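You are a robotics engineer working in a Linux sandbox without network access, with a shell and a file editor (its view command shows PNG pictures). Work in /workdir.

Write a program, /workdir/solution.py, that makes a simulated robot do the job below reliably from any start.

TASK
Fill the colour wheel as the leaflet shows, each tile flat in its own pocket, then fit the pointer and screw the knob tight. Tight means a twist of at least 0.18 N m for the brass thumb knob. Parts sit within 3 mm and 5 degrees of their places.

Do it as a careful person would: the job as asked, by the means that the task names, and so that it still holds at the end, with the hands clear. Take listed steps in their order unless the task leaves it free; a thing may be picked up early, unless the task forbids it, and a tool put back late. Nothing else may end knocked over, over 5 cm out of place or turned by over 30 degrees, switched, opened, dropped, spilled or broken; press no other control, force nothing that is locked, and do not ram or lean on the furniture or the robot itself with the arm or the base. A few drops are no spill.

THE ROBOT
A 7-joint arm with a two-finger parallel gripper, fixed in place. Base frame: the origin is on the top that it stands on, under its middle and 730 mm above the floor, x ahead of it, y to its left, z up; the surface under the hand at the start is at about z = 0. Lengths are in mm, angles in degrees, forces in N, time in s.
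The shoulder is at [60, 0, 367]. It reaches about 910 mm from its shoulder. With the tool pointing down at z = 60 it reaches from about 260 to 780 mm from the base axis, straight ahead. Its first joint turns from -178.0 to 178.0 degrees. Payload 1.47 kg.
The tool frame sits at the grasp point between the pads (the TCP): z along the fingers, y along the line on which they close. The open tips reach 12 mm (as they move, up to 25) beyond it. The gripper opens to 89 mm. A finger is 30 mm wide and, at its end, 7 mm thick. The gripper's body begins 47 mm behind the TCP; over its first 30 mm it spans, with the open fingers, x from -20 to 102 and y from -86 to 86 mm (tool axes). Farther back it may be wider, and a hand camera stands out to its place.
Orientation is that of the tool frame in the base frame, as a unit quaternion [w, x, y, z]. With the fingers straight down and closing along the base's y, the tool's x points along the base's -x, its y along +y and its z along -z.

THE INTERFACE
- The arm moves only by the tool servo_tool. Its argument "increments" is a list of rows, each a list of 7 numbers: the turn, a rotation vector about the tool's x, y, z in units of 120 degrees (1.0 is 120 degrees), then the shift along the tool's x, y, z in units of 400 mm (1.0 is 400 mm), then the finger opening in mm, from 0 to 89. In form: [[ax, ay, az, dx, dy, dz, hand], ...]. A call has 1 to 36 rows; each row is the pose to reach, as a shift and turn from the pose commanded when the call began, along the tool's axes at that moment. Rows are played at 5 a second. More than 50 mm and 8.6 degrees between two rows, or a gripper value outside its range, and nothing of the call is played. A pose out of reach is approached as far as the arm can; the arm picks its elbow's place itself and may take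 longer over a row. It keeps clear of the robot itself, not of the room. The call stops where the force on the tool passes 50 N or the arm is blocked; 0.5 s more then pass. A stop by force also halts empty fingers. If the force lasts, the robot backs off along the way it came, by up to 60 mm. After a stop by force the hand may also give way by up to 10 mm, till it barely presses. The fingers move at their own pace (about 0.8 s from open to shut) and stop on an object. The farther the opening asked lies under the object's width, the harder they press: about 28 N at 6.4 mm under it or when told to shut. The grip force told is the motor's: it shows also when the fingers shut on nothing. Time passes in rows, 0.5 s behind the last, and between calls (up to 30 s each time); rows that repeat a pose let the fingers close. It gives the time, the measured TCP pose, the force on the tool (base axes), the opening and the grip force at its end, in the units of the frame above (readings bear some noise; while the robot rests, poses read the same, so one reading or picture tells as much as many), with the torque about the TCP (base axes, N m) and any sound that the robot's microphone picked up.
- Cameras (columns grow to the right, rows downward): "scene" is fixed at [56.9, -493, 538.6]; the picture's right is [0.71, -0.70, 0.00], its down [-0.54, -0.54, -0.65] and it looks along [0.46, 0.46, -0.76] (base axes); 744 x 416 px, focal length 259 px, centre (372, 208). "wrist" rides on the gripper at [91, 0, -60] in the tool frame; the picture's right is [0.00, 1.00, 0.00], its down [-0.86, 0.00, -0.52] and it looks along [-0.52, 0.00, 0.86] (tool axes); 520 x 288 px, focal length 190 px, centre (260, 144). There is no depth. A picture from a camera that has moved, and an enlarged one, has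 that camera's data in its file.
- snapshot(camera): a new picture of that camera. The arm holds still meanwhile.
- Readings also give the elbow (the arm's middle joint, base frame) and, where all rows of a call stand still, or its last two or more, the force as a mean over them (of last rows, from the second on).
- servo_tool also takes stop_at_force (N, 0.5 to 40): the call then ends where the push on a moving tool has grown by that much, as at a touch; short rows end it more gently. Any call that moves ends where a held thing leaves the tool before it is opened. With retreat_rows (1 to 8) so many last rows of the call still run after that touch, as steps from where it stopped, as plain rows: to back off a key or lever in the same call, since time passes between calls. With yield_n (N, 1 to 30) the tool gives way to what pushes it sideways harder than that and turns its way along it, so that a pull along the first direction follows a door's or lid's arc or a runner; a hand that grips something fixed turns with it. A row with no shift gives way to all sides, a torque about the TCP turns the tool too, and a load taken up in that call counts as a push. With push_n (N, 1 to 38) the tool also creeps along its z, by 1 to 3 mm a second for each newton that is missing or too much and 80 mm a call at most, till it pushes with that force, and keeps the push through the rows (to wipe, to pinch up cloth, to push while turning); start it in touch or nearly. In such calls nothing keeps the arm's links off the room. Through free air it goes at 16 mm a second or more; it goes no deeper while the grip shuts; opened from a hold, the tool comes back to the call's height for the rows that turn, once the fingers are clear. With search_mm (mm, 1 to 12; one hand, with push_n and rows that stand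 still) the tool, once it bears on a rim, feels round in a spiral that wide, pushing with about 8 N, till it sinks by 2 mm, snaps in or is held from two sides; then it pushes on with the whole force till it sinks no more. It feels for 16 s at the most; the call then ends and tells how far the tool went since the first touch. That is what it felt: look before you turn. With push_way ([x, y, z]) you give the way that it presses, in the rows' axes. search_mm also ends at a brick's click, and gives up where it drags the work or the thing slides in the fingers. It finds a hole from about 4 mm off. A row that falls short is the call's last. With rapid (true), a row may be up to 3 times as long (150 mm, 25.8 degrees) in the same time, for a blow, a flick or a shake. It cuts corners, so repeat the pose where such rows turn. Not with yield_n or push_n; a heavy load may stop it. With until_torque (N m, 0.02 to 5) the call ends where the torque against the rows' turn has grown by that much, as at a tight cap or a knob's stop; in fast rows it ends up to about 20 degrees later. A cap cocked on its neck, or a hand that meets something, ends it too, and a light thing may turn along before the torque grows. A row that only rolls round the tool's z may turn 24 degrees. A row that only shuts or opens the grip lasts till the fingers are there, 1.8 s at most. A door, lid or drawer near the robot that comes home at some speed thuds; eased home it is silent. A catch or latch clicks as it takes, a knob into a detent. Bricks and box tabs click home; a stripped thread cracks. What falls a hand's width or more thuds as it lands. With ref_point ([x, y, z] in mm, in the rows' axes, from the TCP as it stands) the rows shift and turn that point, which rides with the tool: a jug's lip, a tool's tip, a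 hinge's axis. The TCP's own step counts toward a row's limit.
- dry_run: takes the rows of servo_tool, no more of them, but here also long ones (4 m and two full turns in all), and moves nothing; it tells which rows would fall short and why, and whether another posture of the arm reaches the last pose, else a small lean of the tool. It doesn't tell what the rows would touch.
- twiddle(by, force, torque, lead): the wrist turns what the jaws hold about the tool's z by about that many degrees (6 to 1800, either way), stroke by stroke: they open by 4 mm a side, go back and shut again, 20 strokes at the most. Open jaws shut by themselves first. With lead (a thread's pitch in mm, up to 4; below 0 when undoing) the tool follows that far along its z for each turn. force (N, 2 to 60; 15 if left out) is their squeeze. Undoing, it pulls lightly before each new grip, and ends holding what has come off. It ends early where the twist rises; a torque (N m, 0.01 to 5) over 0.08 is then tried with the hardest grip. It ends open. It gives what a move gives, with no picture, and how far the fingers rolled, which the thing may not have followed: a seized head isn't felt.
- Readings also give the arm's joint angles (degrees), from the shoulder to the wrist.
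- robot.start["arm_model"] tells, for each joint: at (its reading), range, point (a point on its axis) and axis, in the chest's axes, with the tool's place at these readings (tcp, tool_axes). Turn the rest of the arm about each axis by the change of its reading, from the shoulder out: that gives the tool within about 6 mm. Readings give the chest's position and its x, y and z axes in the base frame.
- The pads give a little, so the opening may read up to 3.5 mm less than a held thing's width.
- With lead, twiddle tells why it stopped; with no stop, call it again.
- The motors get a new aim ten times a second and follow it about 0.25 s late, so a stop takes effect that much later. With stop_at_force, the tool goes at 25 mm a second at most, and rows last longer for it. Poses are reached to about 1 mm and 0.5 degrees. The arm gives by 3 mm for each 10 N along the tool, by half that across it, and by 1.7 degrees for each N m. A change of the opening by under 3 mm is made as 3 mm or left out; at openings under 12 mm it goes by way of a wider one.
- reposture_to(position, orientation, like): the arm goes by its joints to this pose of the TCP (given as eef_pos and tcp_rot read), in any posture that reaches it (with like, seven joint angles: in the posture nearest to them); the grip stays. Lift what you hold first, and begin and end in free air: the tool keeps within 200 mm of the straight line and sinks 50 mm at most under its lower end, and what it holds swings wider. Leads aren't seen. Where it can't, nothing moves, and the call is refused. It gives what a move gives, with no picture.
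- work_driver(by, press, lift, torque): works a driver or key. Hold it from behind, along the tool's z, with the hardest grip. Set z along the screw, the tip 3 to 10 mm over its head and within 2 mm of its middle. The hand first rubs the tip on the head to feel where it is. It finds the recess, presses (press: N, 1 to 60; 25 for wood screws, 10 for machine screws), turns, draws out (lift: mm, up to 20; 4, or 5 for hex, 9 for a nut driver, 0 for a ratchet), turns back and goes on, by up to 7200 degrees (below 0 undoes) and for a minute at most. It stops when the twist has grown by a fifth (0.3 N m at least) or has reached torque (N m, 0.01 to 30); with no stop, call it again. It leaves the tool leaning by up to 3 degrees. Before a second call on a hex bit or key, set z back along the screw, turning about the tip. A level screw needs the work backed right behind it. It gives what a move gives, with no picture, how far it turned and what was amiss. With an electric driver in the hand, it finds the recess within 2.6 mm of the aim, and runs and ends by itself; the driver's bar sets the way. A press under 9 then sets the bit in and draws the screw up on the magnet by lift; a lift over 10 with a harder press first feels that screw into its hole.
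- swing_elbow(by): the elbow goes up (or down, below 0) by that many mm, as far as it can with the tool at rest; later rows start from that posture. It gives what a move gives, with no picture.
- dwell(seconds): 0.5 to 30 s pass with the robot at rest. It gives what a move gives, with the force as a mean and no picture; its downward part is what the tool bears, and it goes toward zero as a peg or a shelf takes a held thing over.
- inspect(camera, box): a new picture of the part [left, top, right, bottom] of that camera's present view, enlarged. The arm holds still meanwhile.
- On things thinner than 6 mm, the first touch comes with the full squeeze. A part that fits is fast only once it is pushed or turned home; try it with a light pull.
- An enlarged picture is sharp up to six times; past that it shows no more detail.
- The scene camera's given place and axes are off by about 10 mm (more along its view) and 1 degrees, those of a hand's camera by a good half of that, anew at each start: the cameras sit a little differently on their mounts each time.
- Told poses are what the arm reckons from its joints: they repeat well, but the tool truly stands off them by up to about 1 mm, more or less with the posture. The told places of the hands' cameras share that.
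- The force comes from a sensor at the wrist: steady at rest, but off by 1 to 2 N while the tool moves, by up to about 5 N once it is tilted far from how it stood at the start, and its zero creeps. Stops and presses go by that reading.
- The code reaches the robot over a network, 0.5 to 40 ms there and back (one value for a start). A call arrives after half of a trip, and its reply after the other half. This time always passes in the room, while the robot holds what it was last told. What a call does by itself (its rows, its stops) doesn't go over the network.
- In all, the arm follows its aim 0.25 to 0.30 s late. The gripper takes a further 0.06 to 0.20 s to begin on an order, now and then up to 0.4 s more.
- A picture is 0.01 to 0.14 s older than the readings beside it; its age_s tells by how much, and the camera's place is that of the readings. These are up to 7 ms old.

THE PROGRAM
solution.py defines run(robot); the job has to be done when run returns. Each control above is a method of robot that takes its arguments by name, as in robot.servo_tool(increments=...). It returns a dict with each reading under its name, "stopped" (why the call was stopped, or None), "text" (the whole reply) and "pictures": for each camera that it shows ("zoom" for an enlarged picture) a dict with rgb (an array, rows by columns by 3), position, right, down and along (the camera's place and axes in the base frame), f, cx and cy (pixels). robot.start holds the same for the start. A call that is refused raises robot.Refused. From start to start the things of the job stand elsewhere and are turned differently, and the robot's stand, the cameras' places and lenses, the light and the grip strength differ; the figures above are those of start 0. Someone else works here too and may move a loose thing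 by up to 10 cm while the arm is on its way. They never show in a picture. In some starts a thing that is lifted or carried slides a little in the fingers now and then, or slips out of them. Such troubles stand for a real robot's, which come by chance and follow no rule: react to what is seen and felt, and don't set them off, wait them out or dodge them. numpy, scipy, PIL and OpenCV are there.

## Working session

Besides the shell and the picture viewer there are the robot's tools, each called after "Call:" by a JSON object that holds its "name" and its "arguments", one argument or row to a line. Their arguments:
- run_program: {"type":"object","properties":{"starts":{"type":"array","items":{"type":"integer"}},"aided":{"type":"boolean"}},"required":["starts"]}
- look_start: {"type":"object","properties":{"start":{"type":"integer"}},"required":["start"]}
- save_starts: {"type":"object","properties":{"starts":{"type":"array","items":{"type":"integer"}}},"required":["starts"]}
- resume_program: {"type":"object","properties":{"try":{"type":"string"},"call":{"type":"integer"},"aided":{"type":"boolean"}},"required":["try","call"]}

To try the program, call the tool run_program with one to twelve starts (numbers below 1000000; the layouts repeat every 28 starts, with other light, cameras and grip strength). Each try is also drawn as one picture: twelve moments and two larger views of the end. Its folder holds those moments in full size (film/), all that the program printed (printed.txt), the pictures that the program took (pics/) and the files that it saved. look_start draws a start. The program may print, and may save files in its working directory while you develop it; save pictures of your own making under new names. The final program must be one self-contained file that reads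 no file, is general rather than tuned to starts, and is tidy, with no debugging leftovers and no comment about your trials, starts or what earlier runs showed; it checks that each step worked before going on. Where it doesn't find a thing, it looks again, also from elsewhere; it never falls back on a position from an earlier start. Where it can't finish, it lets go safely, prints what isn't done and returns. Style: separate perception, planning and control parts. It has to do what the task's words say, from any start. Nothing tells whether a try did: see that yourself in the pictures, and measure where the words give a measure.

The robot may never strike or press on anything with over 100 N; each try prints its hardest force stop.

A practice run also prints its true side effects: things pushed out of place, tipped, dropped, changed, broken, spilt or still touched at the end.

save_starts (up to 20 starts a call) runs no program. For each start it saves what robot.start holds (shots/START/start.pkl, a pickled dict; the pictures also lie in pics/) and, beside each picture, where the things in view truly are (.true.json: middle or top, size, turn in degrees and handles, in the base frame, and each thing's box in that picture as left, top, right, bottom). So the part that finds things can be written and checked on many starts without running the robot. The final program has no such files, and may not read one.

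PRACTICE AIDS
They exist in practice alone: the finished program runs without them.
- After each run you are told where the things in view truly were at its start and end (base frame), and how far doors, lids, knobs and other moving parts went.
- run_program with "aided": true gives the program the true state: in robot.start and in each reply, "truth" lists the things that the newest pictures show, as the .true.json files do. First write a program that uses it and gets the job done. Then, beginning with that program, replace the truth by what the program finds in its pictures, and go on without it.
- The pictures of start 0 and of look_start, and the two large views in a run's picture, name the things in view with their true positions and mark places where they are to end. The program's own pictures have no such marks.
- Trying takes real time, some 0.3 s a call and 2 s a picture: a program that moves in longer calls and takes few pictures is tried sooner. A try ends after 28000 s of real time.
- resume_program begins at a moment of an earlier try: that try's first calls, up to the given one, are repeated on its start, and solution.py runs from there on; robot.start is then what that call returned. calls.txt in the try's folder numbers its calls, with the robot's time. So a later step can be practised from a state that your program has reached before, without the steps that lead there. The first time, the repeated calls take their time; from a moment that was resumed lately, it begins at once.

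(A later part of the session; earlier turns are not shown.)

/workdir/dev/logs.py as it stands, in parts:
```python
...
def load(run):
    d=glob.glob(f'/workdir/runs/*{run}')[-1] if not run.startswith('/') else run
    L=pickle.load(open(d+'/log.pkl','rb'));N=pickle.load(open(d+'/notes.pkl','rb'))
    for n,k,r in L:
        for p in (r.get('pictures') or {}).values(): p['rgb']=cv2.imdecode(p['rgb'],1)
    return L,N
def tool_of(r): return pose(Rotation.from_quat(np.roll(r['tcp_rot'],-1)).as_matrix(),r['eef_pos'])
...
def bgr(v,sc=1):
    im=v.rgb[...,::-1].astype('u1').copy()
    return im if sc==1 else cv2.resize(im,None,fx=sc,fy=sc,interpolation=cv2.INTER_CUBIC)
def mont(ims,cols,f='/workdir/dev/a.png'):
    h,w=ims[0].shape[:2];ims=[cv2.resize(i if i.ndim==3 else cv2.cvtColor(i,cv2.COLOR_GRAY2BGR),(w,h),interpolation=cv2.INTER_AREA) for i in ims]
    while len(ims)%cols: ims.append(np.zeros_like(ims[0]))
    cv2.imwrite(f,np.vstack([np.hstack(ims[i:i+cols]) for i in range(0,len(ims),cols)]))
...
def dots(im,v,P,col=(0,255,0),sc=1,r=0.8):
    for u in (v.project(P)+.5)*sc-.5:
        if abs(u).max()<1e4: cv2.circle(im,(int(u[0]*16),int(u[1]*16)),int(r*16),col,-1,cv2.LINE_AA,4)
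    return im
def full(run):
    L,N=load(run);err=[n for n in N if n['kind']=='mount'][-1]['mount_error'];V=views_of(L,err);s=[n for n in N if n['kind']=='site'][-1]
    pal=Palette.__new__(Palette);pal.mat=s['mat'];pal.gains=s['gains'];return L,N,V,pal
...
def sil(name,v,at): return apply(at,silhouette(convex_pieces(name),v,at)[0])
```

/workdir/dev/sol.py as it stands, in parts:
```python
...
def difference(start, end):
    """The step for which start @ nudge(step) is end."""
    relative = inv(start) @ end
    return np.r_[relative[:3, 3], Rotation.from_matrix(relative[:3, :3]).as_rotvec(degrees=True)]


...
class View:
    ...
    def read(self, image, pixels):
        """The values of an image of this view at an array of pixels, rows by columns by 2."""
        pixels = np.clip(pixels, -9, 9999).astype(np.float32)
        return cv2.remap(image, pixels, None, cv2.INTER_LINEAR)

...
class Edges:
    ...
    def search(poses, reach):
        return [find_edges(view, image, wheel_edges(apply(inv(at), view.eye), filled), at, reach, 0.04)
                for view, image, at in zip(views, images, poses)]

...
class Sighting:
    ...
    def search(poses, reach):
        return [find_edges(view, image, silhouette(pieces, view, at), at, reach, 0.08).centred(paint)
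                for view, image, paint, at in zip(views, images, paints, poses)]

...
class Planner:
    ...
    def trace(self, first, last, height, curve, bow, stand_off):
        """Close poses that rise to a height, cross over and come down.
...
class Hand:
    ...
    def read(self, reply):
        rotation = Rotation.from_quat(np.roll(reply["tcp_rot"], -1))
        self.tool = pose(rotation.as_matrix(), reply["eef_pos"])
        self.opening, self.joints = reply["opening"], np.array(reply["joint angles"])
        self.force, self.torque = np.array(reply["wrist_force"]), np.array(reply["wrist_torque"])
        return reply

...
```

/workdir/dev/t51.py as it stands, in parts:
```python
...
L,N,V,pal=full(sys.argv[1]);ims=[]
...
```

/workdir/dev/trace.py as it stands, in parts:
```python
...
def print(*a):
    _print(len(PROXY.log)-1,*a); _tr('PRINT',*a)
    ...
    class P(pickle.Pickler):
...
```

Call:
{"name": "run_program", "arguments": {
  "starts": [93,70,71,72,73,74,75,77,78,79,81,83]
}}

```text
start 93: the program ran to its end; ended at 1078 s after 586 calls; force stops 0; side effects: none; picture: runs/030_start93/film.png
truly, at the start (base frame, mm): colour wheel base middle [470.0, 32.0, 51.0], turned -135.0 degrees; yellow tile middle [480.0, 315.0, 19.0], turned 36.0 degrees; yellow orange tile middle [288.0, -262.0, 25.0], turned 2.0 degrees; orange tile middle [573.0, 439.0, 13.0], turned -113.0 degrees; red orange tile middle [812.0, 325.0, 22.0], turned 59.0 degrees; red tile middle [581.0, 197.0, 25.0], turned -134.0 degrees; red violet tile middle [365.0, -345.0, 19.0], turned 118.0 degrees; violet tile middle [594.0, 328.0, 25.0], turned -49.0 degrees; blue violet tile middle [715.0, 332.0, 25.0], turned -132.0 degrees; blue tile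 middle [649.0, 266.0, 25.0], turned -121.0 degrees; blue green tile middle [133.0, -262.0, 23.0], turned 56.0 degrees; green tile middle [111.0, -155.0, 25.0], turned -145.0 degrees; yellow green tile middle [203.0, -314.0, 25.0], turned -106.0 degrees; yellow tint tile middle [234.0, -143.0, 25.0], turned -148.0 degrees; orange tint tile middle [636.0, 141.0, 25.0], turned -148.0 degrees; red tint tile middle [176.0, -84.0, 25.0], turned -135.0 degrees
truly, at the end (base frame, mm): colour wheel base middle [469.0, 31.0, 51.0], turned -136.0 degrees; yellow tile middle [541.0, -42.0, 47.0], turned -136.0 degrees; yellow orange tile middle [495.0, -68.0, 47.0], turned -166.0 degrees; orange tile middle [443.0, -68.0, 47.0], turned 164.0 degrees; red orange tile middle [397.0, -41.0, 47.0], turned 134.0 degrees; red tile middle [371.0, 5.0, 47.0], turned 104.0 degrees; red violet tile middle [371.0, 58.0, 47.0], turned 74.0 degrees; violet tile middle [397.0, 104.0, 47.0], turned 44.0 degrees; blue violet tile middle [444.0, 130.0, 47.0], turned 14.0 degrees; blue tile middle [497.0, 130.0, 47.0], turned -15.0 degrees; blue green tile middle [542.0, 103.0, 47.0], turned -45.0 degrees; green tile middle [569.0, 56.0, 47.0], turned -76.0 degrees; yellow green tile middle [568.0, 3.0, 47.0], turned -106.0 degrees; yellow tint tile middle [502.0, -3.0, 47.0], turned -135.0 degrees; orange tint tile middle [456.0, -15.0, 47.0], turned 165.0 degrees; red tint tile middle [423.0, 19.0, 47.0], turned 104.0 degrees
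93 setback: the green is no longer where it was
586 done: the wheel is full, the pointer on, the knob tight
586 calls 587 real 1229 cpu 80

start 70: the program ran to its end; ended at 1120 s after 602 calls; force stops 0; side effects: none; picture: runs/030_start70/film.png
truly, at the start (base frame, mm): colour wheel base middle [404.0, -41.0, 51.0], turned -135.0 degrees; yellow tile middle [447.0, 290.0, 18.0], turned -168.0 degrees; yellow orange tile middle [258.0, -337.0, 25.0], turned 127.0 degrees; orange tile middle [606.0, 320.0, 25.0], turned 21.0 degrees; red orange tile middle [711.0, 165.0, 25.0], turned 60.0 degrees; red tile middle [644.0, 125.0, 25.0], turned -49.0 degrees; red violet tile middle [238.0, -149.0, 25.0], turned -122.0 degrees; violet tile middle [378.0, 214.0, 19.0], turned -28.0 degrees; blue violet tile middle [721.0, 309.0, 13.0], turned -127.0 degrees; blue tile middle [656.0, 233.0, 25.0], turned 111.0 degrees; blue green tile middle [82.0, -335.0, 25.0], turned -2.0 degrees; green tile middle [43.0, -225.0, 25.0], turned -145.0 degrees; yellow green tile middle [196.0, -423.0, 25.0], turned 20.0 degrees; yellow tint tile middle [166.0, -214.0, 25.0], turned -148.0 degrees; orange tint tile middle [548.0, 162.0, 25.0], turned -123.0 degrees; red tint tile middle [108.0, -154.0, 25.0], turned -135.0 degrees
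truly, at the end (base frame, mm): colour wheel base middle [401.0, -43.0, 51.0], turned -136.0 degrees; yellow tile middle [472.0, -116.0, 47.0], turned -136.0 degrees; yellow orange tile middle [427.0, -141.0, 47.0], turned -166.0 degrees; orange tile middle [373.0, -141.0, 47.0], turned 164.0 degrees; red orange tile middle [328.0, -113.0, 47.0], turned 134.0 degrees; red tile middle [302.0, -68.0, 47.0], turned 105.0 degrees; red violet tile middle [303.0, -15.0, 47.0], turned 74.0 degrees; violet tile middle [330.0, 30.0, 47.0], turned 44.0 degrees; blue violet tile middle [375.0, 56.0, 47.0], turned 15.0 degrees; blue tile middle [428.0, 56.0, 47.0], turned -15.0 degrees; blue green tile middle [474.0, 28.0, 47.0], turned -46.0 degrees; green tile middle [499.0, -18.0, 47.0], turned -76.0 degrees; yellow green tile middle [500.0, -70.0, 47.0], turned -106.0 degrees; yellow tint tile middle [434.0, -76.0, 47.0], turned -136.0 degrees; orange tint tile middle [388.0, -88.0, 47.0], turned 164.0 degrees; red tint tile middle [355.0, -55.0, 47.0], turned 105.0 degrees
77 setback: a move ended early: stopped in row 8: the held thing left the tool; the commanded pose is now the measured one
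602 done: the wheel is full, the pointer on, the knob tight
602 calls 603 real 1257 cpu 81

start 71: the program ran to its end; ended at 1124 s after 615 calls; force stops 0; side effects: none; picture: runs/030_start71/film.png
truly, at the start (base frame, mm): colour wheel base middle [435.0, -4.0, 51.0], turned -135.0 degrees; yellow tile middle [482.0, 222.0, 25.0], turned -55.0 degrees; yellow orange tile middle [295.0, -336.0, 25.0], turned -171.0 degrees; orange tile middle [566.0, 424.0, 13.0], turned 76.0 degrees; red orange tile middle [699.0, 201.0, 25.0], turned 33.0 degrees; red tile middle [545.0, 162.0, 25.0], turned -134.0 degrees; red violet tile middle [238.0, -259.0, 25.0], turned -178.0 degrees; violet tile middle [361.0, 212.0, 18.0], turned 88.0 degrees; blue violet tile middle [680.0, 296.0, 25.0], turned -132.0 degrees; blue tile middle [613.0, 230.0, 25.0], turned -121.0 degrees; blue green tile middle [139.0, -349.0, 21.0], turned -156.0 degrees; yellow green tile middle [204.0, -409.0, 21.0], turned -39.0 degrees; yellow tint tile middle [199.0, -178.0, 25.0], turned -148.0 degrees; orange tint tile middle [628.0, 123.0, 25.0], turned -112.0 degrees; red tint tile middle [301.0, 150.0, 13.0], turned 98.0 degrees; violet tint tile middle [793.0, 326.0, 13.0], turned 123.0 degrees
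truly, at the end (base frame, mm): colour wheel base middle [436.0, -4.0, 51.0], turned -135.0 degrees; yellow tile middle [508.0, -75.0, 47.0], turned -135.0 degrees; yellow orange tile middle [463.0, -102.0, 47.0], turned -166.0 degrees; orange tile middle [410.0, -102.0, 47.0], turned 165.0 degrees; red orange tile middle [364.0, -75.0, 47.0], turned 135.0 degrees; red tile middle [338.0, -30.0, 47.0], turned 105.0 degrees; red violet tile middle [337.0, 22.0, 47.0], turned 75.0 degrees; violet tile middle [364.0, 68.0, 47.0], turned 44.0 degrees; blue violet tile middle [410.0, 94.0, 47.0], turned 15.0 degrees; blue tile middle [463.0, 95.0, 47.0], turned -15.0 degrees; blue green tile middle [508.0, 68.0, 47.0], turned -45.0 degrees; green tile middle [536.0, 22.0, 50.0], turned -75.0 degrees; yellow green tile middle [535.0, -31.0, 47.0], turned -105.0 degrees; yellow tint tile middle [469.0, -37.0, 47.0], turned -135.0 degrees; orange tint tile middle [424.0, -49.0, 47.0], turned 165.0 degrees; red tint tile middle [390.0, -15.0, 47.0], turned 105.0 degrees
615 done: the wheel is full, the pointer on, the knob tight
615 calls 616 real 1287 cpu 79

start 72: the program ran to its end; ended at 979 s after 572 calls; force stops 0; side effects: none; picture: runs/030_start72/film.png
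truly, at the start (base frame, mm): colour wheel base middle [310.0, 255.0, 51.0], turned -90.0 degrees; yellow tile middle [177.0, 537.0, 25.0], turned -27.0 degrees; yellow orange tile middle [447.0, -85.0, 25.0], turned 117.0 degrees; orange tile middle [140.0, 688.0, 25.0], turned -155.0 degrees; red orange tile middle [418.0, 715.0, 19.0], turned -93.0 degrees; red tile middle [271.0, 450.0, 25.0], turned -88.0 degrees; red violet tile middle [271.0, 62.0, 25.0], turned -76.0 degrees; violet tile middle [124.0, 350.0, 22.0], turned 175.0 degrees; blue violet tile middle [271.0, 641.0, 25.0], turned -87.0 degrees; blue tile middle [293.0, 560.0, 25.0], turned 23.0 degrees; blue green tile middle [271.0, -131.0, 25.0], turned -98.0 degrees; green tile middle [188.0, -131.0, 25.0], turned -99.0 degrees; yellow green tile middle [370.0, -204.0, 19.0], turned 73.0 degrees; yellow tint tile middle [266.0, -35.0, 25.0], turned -103.0 degrees; orange tint tile middle [350.0, 450.0, 25.0], turned -103.0 degrees; red tint tile middle [184.0, -35.0, 25.0], turned -90.0 degrees
truly, at the end (base frame, mm): colour wheel base middle [311.0, 256.0, 51.0], turned -90.0 degrees; yellow tile middle [413.0, 256.0, 47.0], turned -90.0 degrees; yellow orange tile middle [399.0, 205.0, 47.0], turned -120.0 degrees; orange tile middle [362.0, 167.0, 47.0], turned -150.0 degrees; red orange tile middle [311.0, 154.0, 47.0], turned 180.0 degrees; red tile middle [260.0, 167.0, 47.0], turned 150.0 degrees; red violet tile middle [222.0, 205.0, 47.0], turned 120.0 degrees; violet tile middle [209.0, 256.0, 47.0], turned 90.0 degrees; blue violet tile middle [222.0, 308.0, 47.0], turned 60.0 degrees; blue tile middle [260.0, 345.0, 47.0], turned 29.0 degrees; blue green tile middle [312.0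, 358.0, 47.0], turned 0.0 degrees; green tile middle [362.0, 344.0, 47.0], turned -31.0 degrees; yellow green tile middle [399.0, 307.0, 47.0], turned -60.0 degrees; yellow tint tile middle [358.0, 256.0, 47.0], turned -90.0 degrees; orange tint tile middle [350.0, 450.0, 25.0], turned -103.0 degrees; red tint tile middle [287.0, 214.0, 47.0], turned 150.0 degrees
99 setback: the green is no longer where it was
392 setback: a move ended early: fell short
476 setback: the violet tint is no longer where it was
493 setback: the wheel has moved
500 setback: the wheel has moved
507 setback: the wheel has moved
514 setback: the wheel has moved
521 setback: the wheel has moved
528 setback: the wheel has moved
535 setback: the wheel has moved
542 setback: the wheel has moved
549 setback: the wheel has moved
556 setback: the wheel has moved
563 setback: the wheel has moved
563 giving up: too many setbacks
572 not done: violet tint, orange tint, pointer, knob, tightening
572 calls 573 real 1093 cpu 79

start 73: the program ran to its end; ended at 1093 s after 590 calls; force stops 0; side effects: none; picture: runs/030_start73/film.png
truly, at the start (base frame, mm): colour wheel base middle [364.0, -83.0, 51.0], turned -135.0 degrees; yellow tile middle [328.0, 201.0, 13.0], turned 124.0 degrees; yellow orange tile middle [203.0, -426.0, 25.0], turned -107.0 degrees; orange tile middle [473.0, 330.0, 13.0], turned -2.0 degrees; red orange tile middle [695.0, 202.0, 25.0], turned 144.0 degrees; red tile middle [475.0, 83.0, 25.0], turned -133.0 degrees; red violet tile middle [200.0, -192.0, 25.0], turned -121.0 degrees; violet tile middle [475.0, 215.0, 25.0], turned -151.0 degrees; blue violet tile middle [609.0, 217.0, 25.0], turned -132.0 degrees; blue tile middle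 [543.0, 151.0, 25.0], turned -121.0 degrees; blue green tile middle [58.0, -344.0, 25.0], turned -31.0 degrees; green tile middle [5.0, -270.0, 25.0], turned -144.0 degrees; yellow green tile middle [87.0, -443.0, 21.0], turned -38.0 degrees; yellow tint tile middle [128.0, -258.0, 25.0], turned -148.0 degrees; orange tint tile middle [530.0, 26.0, 25.0], turned -148.0 degrees; violet tint tile middle [650.0, 148.0, 25.0], turned 135.0 degrees
truly, at the end (base frame, mm): colour wheel base middle [364.0, -83.0, 51.0], turned -135.0 degrees; yellow tile middle [436.0, -154.0, 47.0], turned -135.0 degrees; yellow orange tile middle [390.0, -181.0, 47.0], turned -165.0 degrees; orange tile middle [338.0, -181.0, 47.0], turned 165.0 degrees; red orange tile middle [292.0, -155.0, 47.0], turned 135.0 degrees; red tile middle [266.0, -109.0, 47.0], turned 105.0 degrees; red violet tile middle [266.0, -56.0, 47.0], turned 75.0 degrees; violet tile middle [292.0, -11.0, 47.0], turned 45.0 degrees; blue violet tile middle [337.0, 16.0, 47.0], turned 15.0 degrees; blue tile middle [390.0, 16.0, 47.0], turned -15.0 degrees; blue green tile middle [436.0, -11.0, 47.0], turned -45.0 degrees; green tile middle [463.0, -57.0, 47.0], turned -75.0 degrees; yellow green tile middle [462.0, -109.0, 47.0], turned -105.0 degrees; yellow tint tile middle [397.0, -116.0, 47.0], turned -135.0 degrees; orange tint tile middle [351.0, -128.0, 47.0], turned 165.0 degrees; red tint tile middle [318.0, -95.0, 47.0], turned 105.0 degrees
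467 setback: the pointer does not sit right
590 not done: red tint
590 calls 591 real 1236 cpu 85

start 74: the program ran to its end; ended at 790 s after 465 calls; force stops 0; side effects: none; picture: runs/030_start74/film.png
truly, at the start (base frame, mm): colour wheel base middle [470.0, 32.0, 51.0], turned -135.0 degrees; yellow tile middle [606.0, 336.0, 25.0], turned 75.0 degrees; yellow orange tile middle [447.0, -199.0, 25.0], turned -53.0 degrees; orange tile middle [502.0, 303.0, 25.0], turned -46.0 degrees; red orange tile middle [801.0, 308.0, 25.0], turned 140.0 degrees; red tile middle [581.0, 197.0, 25.0], turned -134.0 degrees; red violet tile middle [306.0, -77.0, 25.0], turned -121.0 degrees; violet tile middle [539.0, 404.0, 13.0], turned -110.0 degrees; blue violet tile middle [715.0, 332.0, 25.0], turned -132.0 degrees; blue tile middle [649.0, 266.0, 25.0], turned -121.0 degrees; blue green tile middle [395.0, -259.0, 25.0], turned 167.0 degrees; green tile middle [111.0, -155.0, 25.0], turned -145.0 degrees; yellow green tile middle [290.0, -352.0, 25.0], turned 139.0 degrees; yellow tint tile middle [287.0, -195.0, 25.0], turned 44.0 degrees; orange tint tile middle [636.0, 141.0, 25.0], turned -148.0 degrees; red tint tile middle [176.0, -84.0, 25.0], turned -135.0 degrees
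truly, at the end (base frame, mm): colour wheel base middle [471.0, 32.0, 51.0], turned -135.0 degrees; yellow tile middle [543.0, -41.0, 47.0], turned -135.0 degrees; yellow orange tile middle [497.0, -67.0, 47.0], turned -166.0 degrees; orange tile middle [444.0, -67.0, 47.0], turned 165.0 degrees; red orange tile middle [398.0, -40.0, 47.0], turned 135.0 degrees; red tile middle [372.0, 6.0, 47.0], turned 105.0 degrees; red violet tile middle [372.0, 59.0, 47.0], turned 75.0 degrees; violet tile middle [399.0, 105.0, 47.0], turned 45.0 degrees; blue violet tile middle [445.0, 131.0, 47.0], turned 14.0 degrees; blue tile middle [498.0, 131.0, 47.0], turned -16.0 degrees; blue green tile middle [543.0, 105.0, 47.0], turned -45.0 degrees; green tile middle [570.0, 58.0, 47.0], turned -76.0 degrees; yellow green tile middle [569.0, 6.0, 47.0], turned -106.0 degrees; yellow tint tile middle [287.0, -195.0, 25.0], turned 44.0 degrees; orange tint tile middle [636.0, 141.0, 25.0], turned -148.0 degrees; red tint tile middle [555.0, 200.0, 25.0], turned -120.0 degrees
378 setback: the wheel has moved
385 setback: the wheel has moved
392 setback: the wheel has moved
399 setback: the wheel has moved
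406 setback: the wheel has moved
413 setback: the wheel has moved
420 setback: the wheel has moved
427 setback: the wheel has moved
434 setback: the wheel has moved
441 setback: the wheel has moved
448 setback: the wheel has moved
455 setback: the wheel has moved
455 giving up: too many setbacks
465 not done: red tint, yellow tint, green tint, violet tint, orange tint, pointer, knob, tightening
465 calls 466 real 874 cpu 66

start 75: the program ran to its end; ended at 1187 s after 632 calls; force stops 0; side effects: none; picture: runs/030_start75/film.png
truly, at the start (base frame, mm): colour wheel base middle [310.0, 255.0, 51.0], turned -90.0 degrees; yellow tile middle [193.0, 629.0, 25.0], turned 94.0 degrees; yellow orange tile middle [367.0, -108.0, 25.0], turned -38.0 degrees; orange tile middle [95.0, 638.0, 13.0], turned 121.0 degrees; red orange tile middle [412.0, 704.0, 22.0], turned -21.0 degrees; red tile middle [271.0, 450.0, 25.0], turned -88.0 degrees; red violet tile middle [271.0, 62.0, 25.0], turned -76.0 degrees; violet tile middle [128.0, 455.0, 23.0], turned 52.0 degrees; blue violet tile middle [277.0, 711.0, 20.0], turned 152.0 degrees; blue tile middle [271.0, 547.0, 25.0], turned -76.0 degrees; blue green tile middle [271.0, -131.0, 25.0], turned -98.0 degrees; green tile middle [188.0, -131.0, 25.0], turned -99.0 degrees; yellow green tile middle [479.0, -53.0, 25.0], turned -127.0 degrees; yellow tint tile middle [266.0, -35.0, 25.0], turned -103.0 degrees; orange tint tile middle [350.0, 450.0, 25.0], turned -103.0 degrees; red tint tile middle [184.0, -35.0, 25.0], turned -90.0 degrees
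truly, at the end (base frame, mm): colour wheel base middle [309.0, 254.0, 51.0], turned -90.0 degrees; yellow tile middle [411.0, 254.0, 47.0], turned -90.0 degrees; yellow orange tile middle [398.0, 203.0, 47.0], turned -120.0 degrees; orange tile middle [360.0, 166.0, 47.0], turned -150.0 degrees; red orange tile middle [309.0, 152.0, 47.0], turned 180.0 degrees; red tile middle [258.0, 166.0, 47.0], turned 150.0 degrees; red violet tile middle [220.0, 203.0, 47.0], turned 120.0 degrees; violet tile middle [207.0, 254.0, 47.0], turned 89.0 degrees; blue violet tile middle [221.0, 305.0, 47.0], turned 60.0 degrees; blue tile middle [258.0, 342.0, 47.0], turned 30.0 degrees; blue green tile middle [309.0, 355.0, 47.0], turned 0.0 degrees; green tile middle [361.0, 343.0, 50.0], turned -30.0 degrees; yellow green tile middle [397.0, 305.0, 47.0], turned -61.0 degrees; yellow tint tile middle [356.0, 254.0, 47.0], turned -90.0 degrees; orange tint tile middle [333.0, 213.0, 47.0], turned -150.0 degrees; red tint tile middle [286.0, 213.0, 47.0], turned 150.0 degrees
632 done: the wheel is full, the pointer on, the knob tight
632 calls 633 real 1315 cpu 85

start 77: the program ran to its end; ended at 1263 s after 697 calls; force stops 0; side effects: none; picture: runs/030_start77/film.png
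truly, at the start (base frame, mm): colour wheel base middle [305.0, 259.0, 51.0], turned -90.0 degrees; yellow tile middle [187.0, 577.0, 25.0], turned 62.0 degrees; yellow orange tile middle [390.0, -45.0, 25.0], turned 88.0 degrees; orange tile middle [154.0, 683.0, 25.0], turned 90.0 degrees; red orange tile middle [266.0, 727.0, 13.0], turned -64.0 degrees; red tile middle [281.0, 449.0, 25.0], turned -72.0 degrees; red violet tile middle [266.0, -168.0, 25.0], turned 38.0 degrees; violet tile middle [105.0, 468.0, 18.0], turned -9.0 degrees; blue violet tile middle [386.0, 709.0, 21.0], turned 179.0 degrees; blue tile middle [288.0, 532.0, 25.0], turned -23.0 degrees; blue green tile middle [478.0, -92.0, 25.0], turned -40.0 degrees; green tile middle [185.0, -128.0, 25.0], turned -99.0 degrees; yellow green tile middle [374.0, -160.0, 25.0], turned -61.0 degrees; yellow tint tile middle [263.0, -32.0, 25.0], turned -103.0 degrees; orange tint tile middle [364.0, 451.0, 25.0], turned 173.0 degrees; red tint tile middle [180.0, -32.0, 25.0], turned -89.0 degrees
truly, at the end (base frame, mm): colour wheel base middle [305.0, 259.0, 51.0], turned -90.0 degrees; yellow tile middle [406.0, 260.0, 47.0], turned -90.0 degrees; yellow orange tile middle [393.0, 209.0, 47.0], turned -120.0 degrees; orange tile middle [356.0, 171.0, 47.0], turned -149.0 degrees; red orange tile middle [305.0, 157.0, 47.0], turned -179.0 degrees; red tile middle [254.0, 170.0, 47.0], turned 150.0 degrees; red violet tile middle [217.0, 208.0, 47.0], turned 120.0 degrees; violet tile middle [203.0, 259.0, 47.0], turned 91.0 degrees; blue violet tile middle [216.0, 310.0, 47.0], turned 60.0 degrees; blue tile middle [253.0, 347.0, 47.0], turned 30.0 degrees; blue green tile middle [305.0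, 361.0, 47.0], turned 0.0 degrees; green tile middle [356.0, 348.0, 47.0], turned -30.0 degrees; yellow green tile middle [393.0, 310.0, 47.0], turned -60.0 degrees; yellow tint tile middle [351.0, 259.0, 47.0], turned -90.0 degrees; orange tint tile middle [328.0, 218.0, 47.0], turned -150.0 degrees; red tint tile middle [281.0, 217.0, 47.0], turned 150.0 degrees
307 setback: the blue green does not sit right
336 setback: the blue green does not sit right
697 done: the wheel is full, the pointer on, the knob tight
697 calls 698 real 1560 cpu 92

start 78: the program ran to its end; ended at 1195 s after 642 calls; force stops 0; side effects: none; picture: runs/030_start78/film.png
truly, at the start (base frame, mm): colour wheel base middle [400.0, -39.0, 51.0], turned -135.0 degrees; yellow tile middle [494.0, 345.0, 13.0], turned 126.0 degrees; yellow orange tile middle [298.0, -377.0, 25.0], turned -53.0 degrees; orange tile middle [595.0, 380.0, 25.0], turned -10.0 degrees; red orange tile middle [794.0, 203.0, 22.0], turned 28.0 degrees; red tile middle [510.0, 127.0, 25.0], turned -134.0 degrees; red violet tile middle [235.0, -148.0, 25.0], turned -121.0 degrees; violet tile middle [562.0, 284.0, 25.0], turned 134.0 degrees; blue violet tile middle [698.0, 243.0, 25.0], turned -119.0 degrees; blue tile middle [578.0, 195.0, 25.0], turned -121.0 degrees; blue green tile middle [99.0, -284.0, 25.0], turned -143.0 degrees; green tile middle [40.0, -226.0, 25.0], turned -145.0 degrees; yellow green tile middle [183.0, -360.0, 25.0], turned 91.0 degrees; yellow tint tile middle [163.0, -214.0, 25.0], turned -148.0 degrees; orange tint tile middle [566.0, 70.0, 25.0], turned -148.0 degrees; red tint tile middle [105.0, -155.0, 25.0], turned -135.0 degrees
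truly, at the end (base frame, mm): colour wheel base middle [397.0, -41.0, 51.0], turned -135.0 degrees; yellow tile middle [469.0, -113.0, 47.0], turned -135.0 degrees; yellow orange tile middle [423.0, -140.0, 47.0], turned -166.0 degrees; orange tile middle [370.0, -140.0, 47.0], turned 165.0 degrees; red orange tile middle [325.0, -114.0, 47.0], turned 135.0 degrees; red tile middle [298.0, -67.0, 47.0], turned 105.0 degrees; red violet tile middle [298.0, -14.0, 47.0], turned 75.0 degrees; violet tile middle [325.0, 31.0, 47.0], turned 44.0 degrees; blue violet tile middle [370.0, 58.0, 47.0], turned 15.0 degrees; blue tile middle [423.0, 58.0, 47.0], turned -15.0 degrees; blue green tile middle [468.0, 31.0, 47.0], turned -45.0 degrees; green tile middle [495.0, -14.0, 47.0], turned -75.0 degrees; yellow green tile middle [495.0, -67.0, 47.0], turned -105.0 degrees; yellow tint tile middle [430.0, -74.0, 47.0], turned -135.0 degrees; orange tint tile middle [384.0, -86.0, 47.0], turned 165.0 degrees; red tint tile middle [351.0, -53.0, 47.0], turned 105.0 degrees
524 setback: the pointer does not sit right
642 done: the wheel is full, the pointer on, the knob tight
642 calls 643 real 1377 cpu 87

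start 79: the program ran to its end; ended at 1241 s after 656 calls; force stops 0; side effects: none; picture: runs/030_start79/film.png
truly, at the start (base frame, mm): colour wheel base middle [310.0, 255.0, 51.0], turned -90.0 degrees; yellow tile middle [155.0, 637.0, 25.0], turned 134.0 degrees; yellow orange tile middle [462.0, -94.0, 25.0], turned -77.0 degrees; orange tile middle [98.0, 511.0, 13.0], turned 6.0 degrees; red orange tile middle [377.0, 734.0, 13.0], turned -87.0 degrees; red tile middle [271.0, 450.0, 25.0], turned -88.0 degrees; red violet tile middle [271.0, 62.0, 25.0], turned -76.0 degrees; violet tile middle [125.0, 284.0, 22.0], turned 5.0 degrees; blue violet tile middle [273.0, 727.0, 13.0], turned -84.0 degrees; blue tile middle [337.0, 621.0, 25.0], turned 1.0 degrees; blue green tile middle [271.0, -131.0, 25.0], turned -98.0 degrees; green tile middle [188.0, -131.0, 25.0], turned -99.0 degrees; yellow green tile middle [355.0, -129.0, 25.0], turned -87.0 degrees; yellow tint tile middle [266.0, -35.0, 25.0], turned -103.0 degrees; orange tint tile middle [350.0, 450.0, 25.0], turned -103.0 degrees; red tint tile middle [184.0, -35.0, 25.0], turned -90.0 degrees
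truly, at the end (base frame, mm): colour wheel base middle [310.0, 253.0, 51.0], turned -90.0 degrees; yellow tile middle [412.0, 252.0, 47.0], turned -90.0 degrees; yellow orange tile middle [398.0, 202.0, 47.0], turned -120.0 degrees; orange tile middle [361.0, 165.0, 47.0], turned -150.0 degrees; red orange tile middle [310.0, 150.0, 47.0], turned -180.0 degrees; red tile middle [259.0, 165.0, 47.0], turned 150.0 degrees; red violet tile middle [221.0, 202.0, 47.0], turned 120.0 degrees; violet tile middle [208.0, 253.0, 47.0], turned 90.0 degrees; blue violet tile middle [222.0, 304.0, 47.0], turned 60.0 degrees; blue tile middle [260.0, 342.0, 47.0], turned 30.0 degrees; blue green tile middle [311.0, 355.0, 47.0], turned 0.0 degrees; green tile middle [361.0, 341.0, 47.0], turned -30.0 degrees; yellow green tile middle [398.0, 303.0, 47.0], turned -60.0 degrees; yellow tint tile middle [357.0, 253.0, 47.0], turned -90.0 degrees; orange tint tile middle [334.0, 211.0, 47.0], turned -150.0 degrees; red tint tile middle [287.0, 211.0, 47.0], turned 150.0 degrees
656 done: the wheel is full, the pointer on, the knob tight
656 calls 657 real 1445 cpu 82

start 81: the program ran to its end; ended at 1195 s after 655 calls; force stops 0; side effects: none; picture: runs/030_start81/film.png
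truly, at the start (base frame, mm): colour wheel base middle [310.0, 255.0, 51.0], turned -90.0 degrees; yellow tile middle [97.0, 529.0, 13.0], turned 170.0 degrees; yellow orange tile middle [355.0, -36.0, 25.0], turned -97.0 degrees; orange tile middle [162.0, 649.0, 25.0], turned 31.0 degrees; red orange tile middle [355.0, 640.0, 25.0], turned -90.0 degrees; red tile middle [358.0, 545.0, 25.0], turned 61.0 degrees; red violet tile middle [271.0, 62.0, 25.0], turned -76.0 degrees; violet tile middle [94.0, 336.0, 13.0], turned -163.0 degrees; blue violet tile middle [271.0, 703.0, 22.0], turned 29.0 degrees; blue tile middle [271.0, 547.0, 25.0], turned -76.0 degrees; blue green tile middle [271.0, -131.0, 25.0], turned -98.0 degrees; green tile middle [188.0, -131.0, 25.0], turned -99.0 degrees; yellow green tile middle [349.0, -120.0, 25.0], turned -127.0 degrees; yellow tint tile middle [467.0, -74.0, 25.0], turned -68.0 degrees; orange tint tile middle [350.0, 450.0, 25.0], turned -103.0 degrees; red tint tile middle [184.0, -35.0, 25.0], turned -90.0 degrees
truly, at the end (base frame, mm): colour wheel base middle [311.0, 256.0, 51.0], turned -90.0 degrees; yellow tile middle [413.0, 256.0, 47.0], turned -90.0 degrees; yellow orange tile middle [399.0, 205.0, 47.0], turned -120.0 degrees; orange tile middle [362.0, 167.0, 47.0], turned -150.0 degrees; red orange tile middle [311.0, 154.0, 47.0], turned -180.0 degrees; red tile middle [260.0, 168.0, 47.0], turned 150.0 degrees; red violet tile middle [222.0, 205.0, 47.0], turned 120.0 degrees; violet tile middle [209.0, 256.0, 47.0], turned 90.0 degrees; blue violet tile middle [223.0, 306.0, 47.0], turned 60.0 degrees; blue tile middle [260.0, 344.0, 47.0], turned 30.0 degrees; blue green tile middle [311.0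, 358.0, 47.0], turned 0.0 degrees; green tile middle [362.0, 344.0, 47.0], turned -30.0 degrees; yellow green tile middle [399.0, 307.0, 47.0], turned -59.0 degrees; yellow tint tile middle [358.0, 256.0, 47.0], turned -90.0 degrees; orange tint tile middle [334.0, 215.0, 47.0], turned -150.0 degrees; red tint tile middle [287.0, 214.0, 47.0], turned 150.0 degrees
314 setback: a move ended early: stopped in row 7: the held thing left the tool; the commanded pose is now the measured one
655 done: the wheel is full, the pointer on, the knob tight
655 calls 656 real 1363 cpu 90

start 83: the program ran to its end; ended at 1267 s after 686 calls; force stops 0; side effects: none; picture: runs/030_start83/film.png
truly, at the start (base frame, mm): colour wheel base middle [470.0, 32.0, 51.0], turned -135.0 degrees; yellow tile middle [527.0, 391.0, 13.0], turned 39.0 degrees; yellow orange tile middle [311.0, -337.0, 25.0], turned 146.0 degrees; orange tile middle [613.0, 453.0, 20.0], turned 79.0 degrees; red orange tile middle [806.0, 367.0, 13.0], turned 13.0 degrees; red tile middle [656.0, 128.0, 25.0], turned -113.0 degrees; red violet tile middle [329.0, -245.0, 25.0], turned -115.0 degrees; violet tile middle [426.0, 263.0, 19.0], turned 51.0 degrees; blue violet tile middle [738.0, 308.0, 25.0], turned 22.0 degrees; blue tile middle [658.0, 264.0, 25.0], turned -46.0 degrees; blue green tile middle [152.0, -240.0, 25.0], turned -62.0 degrees; green tile middle [111.0, -155.0, 25.0], turned -145.0 degrees; yellow green tile middle [218.0, -363.0, 20.0], turned -140.0 degrees; yellow tint tile middle [234.0, -143.0, 25.0], turned -148.0 degrees; orange tint tile middle [858.0, 281.0, 21.0], turned 138.0 degrees; red tint tile middle [176.0, -84.0, 25.0], turned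 -135.0 degrees
truly, at the end (base frame, mm): colour wheel base middle [471.0, 35.0, 51.0], turned -136.0 degrees; yellow tile middle [542.0, -38.0, 47.0], turned -136.0 degrees; yellow orange tile middle [496.0, -64.0, 47.0], turned -167.0 degrees; orange tile middle [443.0, -62.0, 47.0], turned 164.0 degrees; red orange tile middle [398.0, -35.0, 47.0], turned 134.0 degrees; red tile middle [373.0, 11.0, 47.0], turned 104.0 degrees; red violet tile middle [373.0, 64.0, 47.0], turned 73.0 degrees; violet tile middle [401.0, 110.0, 47.0], turned 44.0 degrees; blue violet tile middle [447.0, 135.0, 47.0], turned 14.0 degrees; blue tile middle [500.0, 133.0, 47.0], turned -17.0 degrees; blue green tile middle [545.0, 105.0, 47.0], turned -46.0 degrees; green tile middle [571.0, 59.0, 47.0], turned -77.0 degrees; yellow green tile middle [569.0, 7.0, 47.0], turned -106.0 degrees; yellow tint tile middle [504.0, 2.0, 47.0], turned -136.0 degrees; orange tint tile middle [859.0, 283.0, 21.0], turned 137.0 degrees; red tint tile middle [425.0, 25.0, 47.0], turned 104.0 degrees
316 setback: the blue green does not sit right
342 setback: the blue green does not sit right
357 setback: the wheel has moved
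365 setback: the wheel has moved
573 setback: the outline of the orange tint is unclear
583 setback: the outline of the orange tint is unclear
593 setback: the outline of the orange tint is unclear
603 setback: the outline of the orange tint is unclear
613 setback: the outline of the orange tint is unclear
623 setback: the outline of the orange tint is unclear
633 setback: the outline of the orange tint is unclear
643 setback: the outline of the orange tint is unclear
653 setback: the outline of the orange tint is unclear
663 setback: the outline of the orange tint is unclear
673 setback: the outline of the orange tint is unclear
683 setback: the outline of the orange tint is unclear
683 giving up: too many setbacks
686 not done: orange tint, pointer, knob, tightening
686 calls 687 real 1439 cpu 156
```

```bash
cd /workdir/runs; for s in 71 75; do echo == $s; grep -n -B14 "FITTED green$" 030_start$s/trace.txt | cut -c1-170; grep "seated green " 030_start$s/trace.txt | grep -v tint; done; echo; grep -B12 -A1 "does not sit right" 030_start77/trace.txt | cut -c1-150
```

```text
== 71
59-113 t203  held 4 [ 1.45  0.1   1.83 -1.58 -3.01  0.9 ] 0.84
60-113 t203  wheel [ 1.25  1.35  0.1  -0.03 -0.02 -0.06] 0.87
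61-115 t208  touch green [ 0.29  0.45  3.06  0.01 -0.04 -0.07] 13.70
62-117 t210  press 0.00 1.50
63-119 t214  press 0.80 0.50
64-121 t219  press 1.60 0.10
65-123 t225  press 2.40 -0.20
66-125 t226  held 1 [-0.03  0.32  0.05 -0.12 -0.22  0.45] 0.78
67-125 t226  held 4 [ 1.81 -0.32  3.09 -0.78 -1.42  1.22] 0.82
68-125 t226  wheel [-0.2   0.19  0.13 -0.06 -0.03 -0.03] 0.84
69-127 t231  touch green [-0.91 -0.18  1.08  0.27  0.32  0.07] 14.00
70-131 t235  let go
71-132 t235  wheel [ 0.28  0.15  0.56 -0.09  0.01  0.1 ] 0.79
72-132 t235  seated green [ 1.3  -0.7   0.41  1.24  0.08  0.16] 0.82
73:132 t235 FITTED green
132 t235  seated green [ 1.3  -0.7   0.41  1.24  0.08  0.16] 0.82
465 t794  seated green [ 3.2  -1.23  0.94  0.38 -2.89  0.58] 0.78
483 t802  seated green [ 1.53 -0.57 -0.22  0.25 -0.85  0.57] 0.77
587 t1107  seated green [ 2.62 -1.02  1.07  0.51 -3.77  0.3 ] 0.78
607 t1114  seated green [ 1.11 -0.51 -0.27  0.28 -1.35  0.16] 0.78
== 75
44-91 t160 FITTED yellow
45-96 t172 measure green 2 [ 181.53 -129.47   11.41] yaw -9.88 tilt 0.57 0.99
46-96 t172  grip green w 14.00 swing 0 pitch 15.00 [-47. 180.  50.   7.  -2.  15.] [ 49. 454.  73. -19.   5.  14.]
47-98 t176  pre [-0.07  1.4   0.28  0.25  0.27  0.08] 0.99
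48-100 t180  picked 13.60 [0.  0.  0.3]
49-102 t186  held 1 [-0.11  2.01  0.36  0.28  0.49 -1.12] 0.93
50-102 t186  wheel [-1.35  0.73  0.21 -0.16  0.19  0.13] 0.88
51-105 t190  held 1 [0.27 0.18 0.08 0.12 0.21 0.1 ] 0.93
52-105 t190  wheel [ 0.   -0.04  0.42 -0.17  0.17 -0.14] 0.82
53-107 t194  touch green [0.44 0.03 4.65 0.07 0.11 0.09] 13.60
54-109 t196  press 0.00 2.80
55-113 t200  let go
56-114 t200  wheel [-0.1   0.17  0.46 -0.16  0.21  0.02] 0.88
57-114 t200  seated green [ 1.27 -0.15  0.1  -0.1  -0.48  0.67] 0.74
58:114 t200 FITTED green
114 t200  seated green [ 1.27 -0.15  0.1  -0.1  -0.48  0.67] 0.74
475 t820  seated green [ 3.14 -0.76  1.35  0.72 -2.97  0.19] 0.96
493 t827  seated green [ 1.7  -0.45  0.07  0.25 -0.75  0.17] 0.77
610 t1177  seated green [ 2.64 -0.37  1.24  0.9  -3.09 -0.12] 0.90
630 t1184  seated green [ 1.62 -0.92  0.45  0.86 -0.97 -0.69] 0.82

290 t504  press 0.80 0.10
292 t509  press 1.60 0.40
294 t515  press 2.40 0.00
296 t516  held 1 [-0.    0.01  0.11 -0.44  0.04  0.81] 0.84
296 t516  wheel [-0.03 -0.12  0.68 -0.03 -0.06  0.05] 0.67
298 t521  touch blue green [ 0.2  -0.19  1.84 -0.09 -0.11  0.21] 13.40
302 t525  let go
303 t525  wheel [ 0.3   0.31  0.1  -0.01 -0.01  0.28] 0.81
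303 t525  seated blue green [-0.3  -3.46  0.87  1.83 -0.21 -0.01] 0.83
305 t527  wheel [ 0.04 -0.1   0.   -0.   -0.   -0.14] 0.80
307 t530  wheel [ 1.07  0.84  0.57 -0.19 -0.02  0.63] 0.77
307 t530  seated blue green [-0.98 -2.9   0.68  2.51  0.33 -0.46] 0.74
307 t530 PRINT setback: the blue green does not sit right
314 t540 measure blue green 2 [307.65 353.56  38.43] yaw 89.22 tilt 5.90 0.89
--
320 t552  held 4 [ 0.38  2.08 -2.11 -1.3  -0.01 -0.48] 0.94
320 t552  wheel [-1.08 -0.76  0.43 -0.04  0.11 -0.21] 0.90
323 t557  held 1 [ 0.14 -0.73  0.13 -0.27 -0.   -0.27] 0.90
323 t557  wheel [ 0.38 -0.03  0.4   0.   -0.04  0.27] 0.73
325 t561  touch blue green [ 0.24 -0.31  4.04 -0.04 -0.13 -0.06] 13.40
327 t563  press 0.00 2.50
331 t568  let go
332 t568  wheel [-0.16 -0.06  0.4   0.    0.06  0.03] 0.79
332 t568  seated blue green [-0.39 -3.58  0.9   1.04  0.22 -0.76] 0.81
334 t570  wheel [ 0.09 -0.    0.   -0.   -0.   -0.21] 0.80
336 t573  wheel [ 0.41  0.14  0.36 -0.29  0.01  0.33] 0.78
336 t573  seated blue green [-1.09 -2.85  0.61  1.9   0.85 -0.68] 0.79
336 t573 PRINT setback: the blue green does not sit right
342 t582 measure blue green 2 [308.11 353.4   37.81] yaw 88.59 tilt 5.85 0.93
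```

```bash
cd /workdir/dev; cat t51.py; cat > t57.py <<'E'
from logs import *
# t57.py cols run:calls ... : full picture with the notes' outlines
ims=[]
for a in sys.argv[2:]:
    run,calls=a.split(':');L,N,V,pal=full(run)
    for c in map(int,calls.split(',')):
        v=V[c];sc=1.5;im=(255*(bgr(v,sc)/255.)**0.75).astype('u1')
        for n in N:
            if n['call']==c and n['kind'] in('held','seated','pre'):
                dots(im,v,sil(n['name'],v,n['pose']),(0,255,0),sc,0.9)
                if n['kind']=='seated': dots(im,v,sil(n['name'],v,n['guess']),(0,0,255),sc,0.7)
        cv2.putText(im,f'{run[-2:]}:{c}',(5,20),0,0.7,(0,255,0),2);ims.append(im)
mont(ims,int(sys.argv[1]))
E
python t57.py 2 030_start75:105,114,475,493 030_start71:113,125,132,483
```

```text
from logs import *
L,N,V,pal=full(sys.argv[1]);ims=[]
for c in map(int,sys.argv[2:]):
    n=[n for n in N if n['kind'] in('pre','measure','held','seated') and n['call']==c][-1]
    v=V[max(i for i in V if i<=c)];im=bgr(v);im=(255*(im/255.)**0.7).astype('u1')
    if 'guess' in n and n['kind']!='held': dots(im,v,sil(n['name'],v,n['guess']),(0,0,255),r=0.5)
    ims.append(dots(im,v,sil(n['name'],v,n['pose']),r=0.5))
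mont(ims,3)
```

View /workdir/dev/a.png

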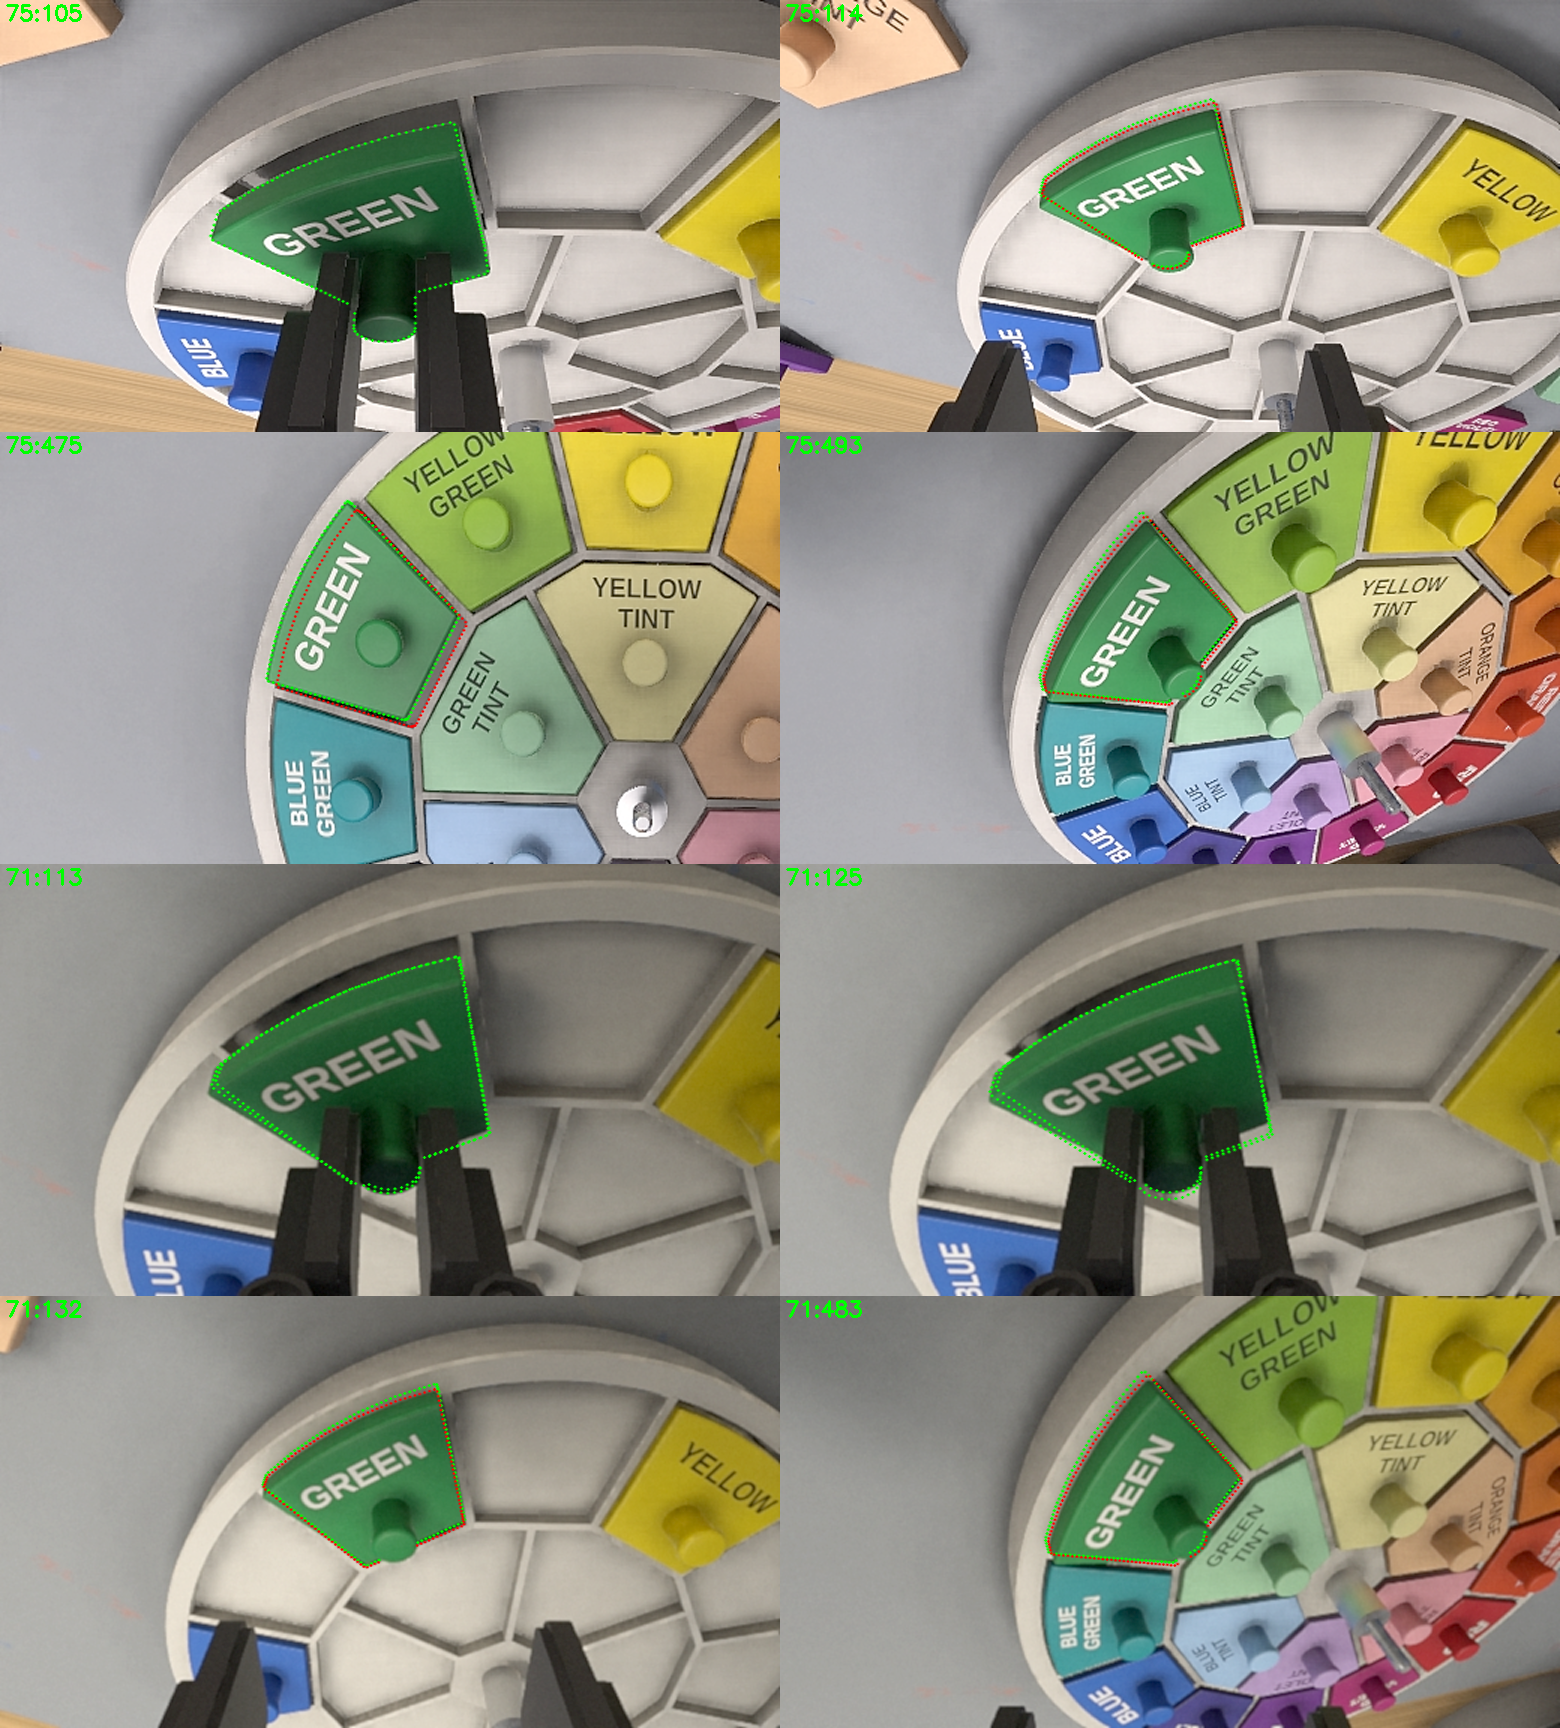

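```bash
cd /workdir/dev; cat > t58.py <<'E'
from logs import *
import os
rows=[]
for d in sorted(glob.glob('/workdir/runs/027_start*')+glob.glob('/workdir/runs/030_start*')):
    L=pickle.load(open(d+'/log.pkl','rb'));N=pickle.load(open(d+'/notes.pkl','rb'));tr=open(d+'/trace.txt').read().split('\n')
    pitch=0;first=True
    for j,l in enumerate(tr):
        if ' grip ' in l: pitch=float(re.search(r'pitch (\S+)',l).group(1));first=True
        if ' touch ' in l and 'knob' not in l and 'pointer' not in l:
            c=int(l.split()[0]);name=re.search(r'touch (.*?) \[',l).group(1);v=np.array(re.search(r'\[(.*?)\]',l).group(1).split(),float)
            held=[n for n in N if n['kind']=='held' and n['call']<=c][-1]['held']
            r=L[c][2];r0=L[c-1][2];T=tool_of(r);P=T@held
            F=np.subtract(r['wrist_force'],r0['wrist_force']);M=np.subtract(r['wrist_torque'],r0['wrist_torque'])*1000
            M=M+np.cross(T[:3,3]-P[:3,3],F);Fp=P[:3,:3].T@F;Mp=P[:3,:3].T@M
            pr=[];k=j+1
            while ' press ' in tr[k]: pr.append(float(tr[k].split()[-1]));k+=1
            se=[n for n in N if n['kind']=='seated' and n['call']>c][0]
            rows.append(dict(run=d[-11:],c=c,name=name,pitch=pitch,first=first,h=v[2],F=Fp,cp=np.array([-Mp[1],Mp[0]])/max(Fp[2],.5),pr=pr,toolx=(P[:3,:3].T@T[:3,0])[:2],off=difference(se['guess'],se['pose']),share=se['share'],stop=r['stopped']));first=False
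pickle.dump(rows,open('touch.pkl','wb'))
print(len(rows))
for p in (0,15,30):
    R=[r for r in rows if r['first'] and abs(r['pitch']-p)<1];print(p,len(R),sum(r['h']>2.5 for r in R),'in-pocket h',np.percentile([r['h'] for r in R if r['h']<2.5] or [0],(0,10,50,90,100)))
for r in rows:
    if r['h']>1.2 or not r['first']: print(r['run'][-2:],r['c'],r['name'],'p%d'%r['pitch'],'' if r['first'] else 'again','h%.1f'%r['h'],r['F'].round(1),'cp',r['cp'].round(),'tx',r['toolx'].round(1),r['pr'],r['off'][:2].round(1))
E
python t58.py
```

```text
Traceback (most recent call last):
  File "/workdir/dev/t58.py", line 8, in <module>
    if ' grip ' in l: pitch=float(re.search(r'pitch (\S+)',l).group(1));first=True
                                  ^^^^^^^^^^^^^^^^^^^^^^^^^^^^^^^^^
AttributeError: 'NoneType' object has no attribute 'group'
```

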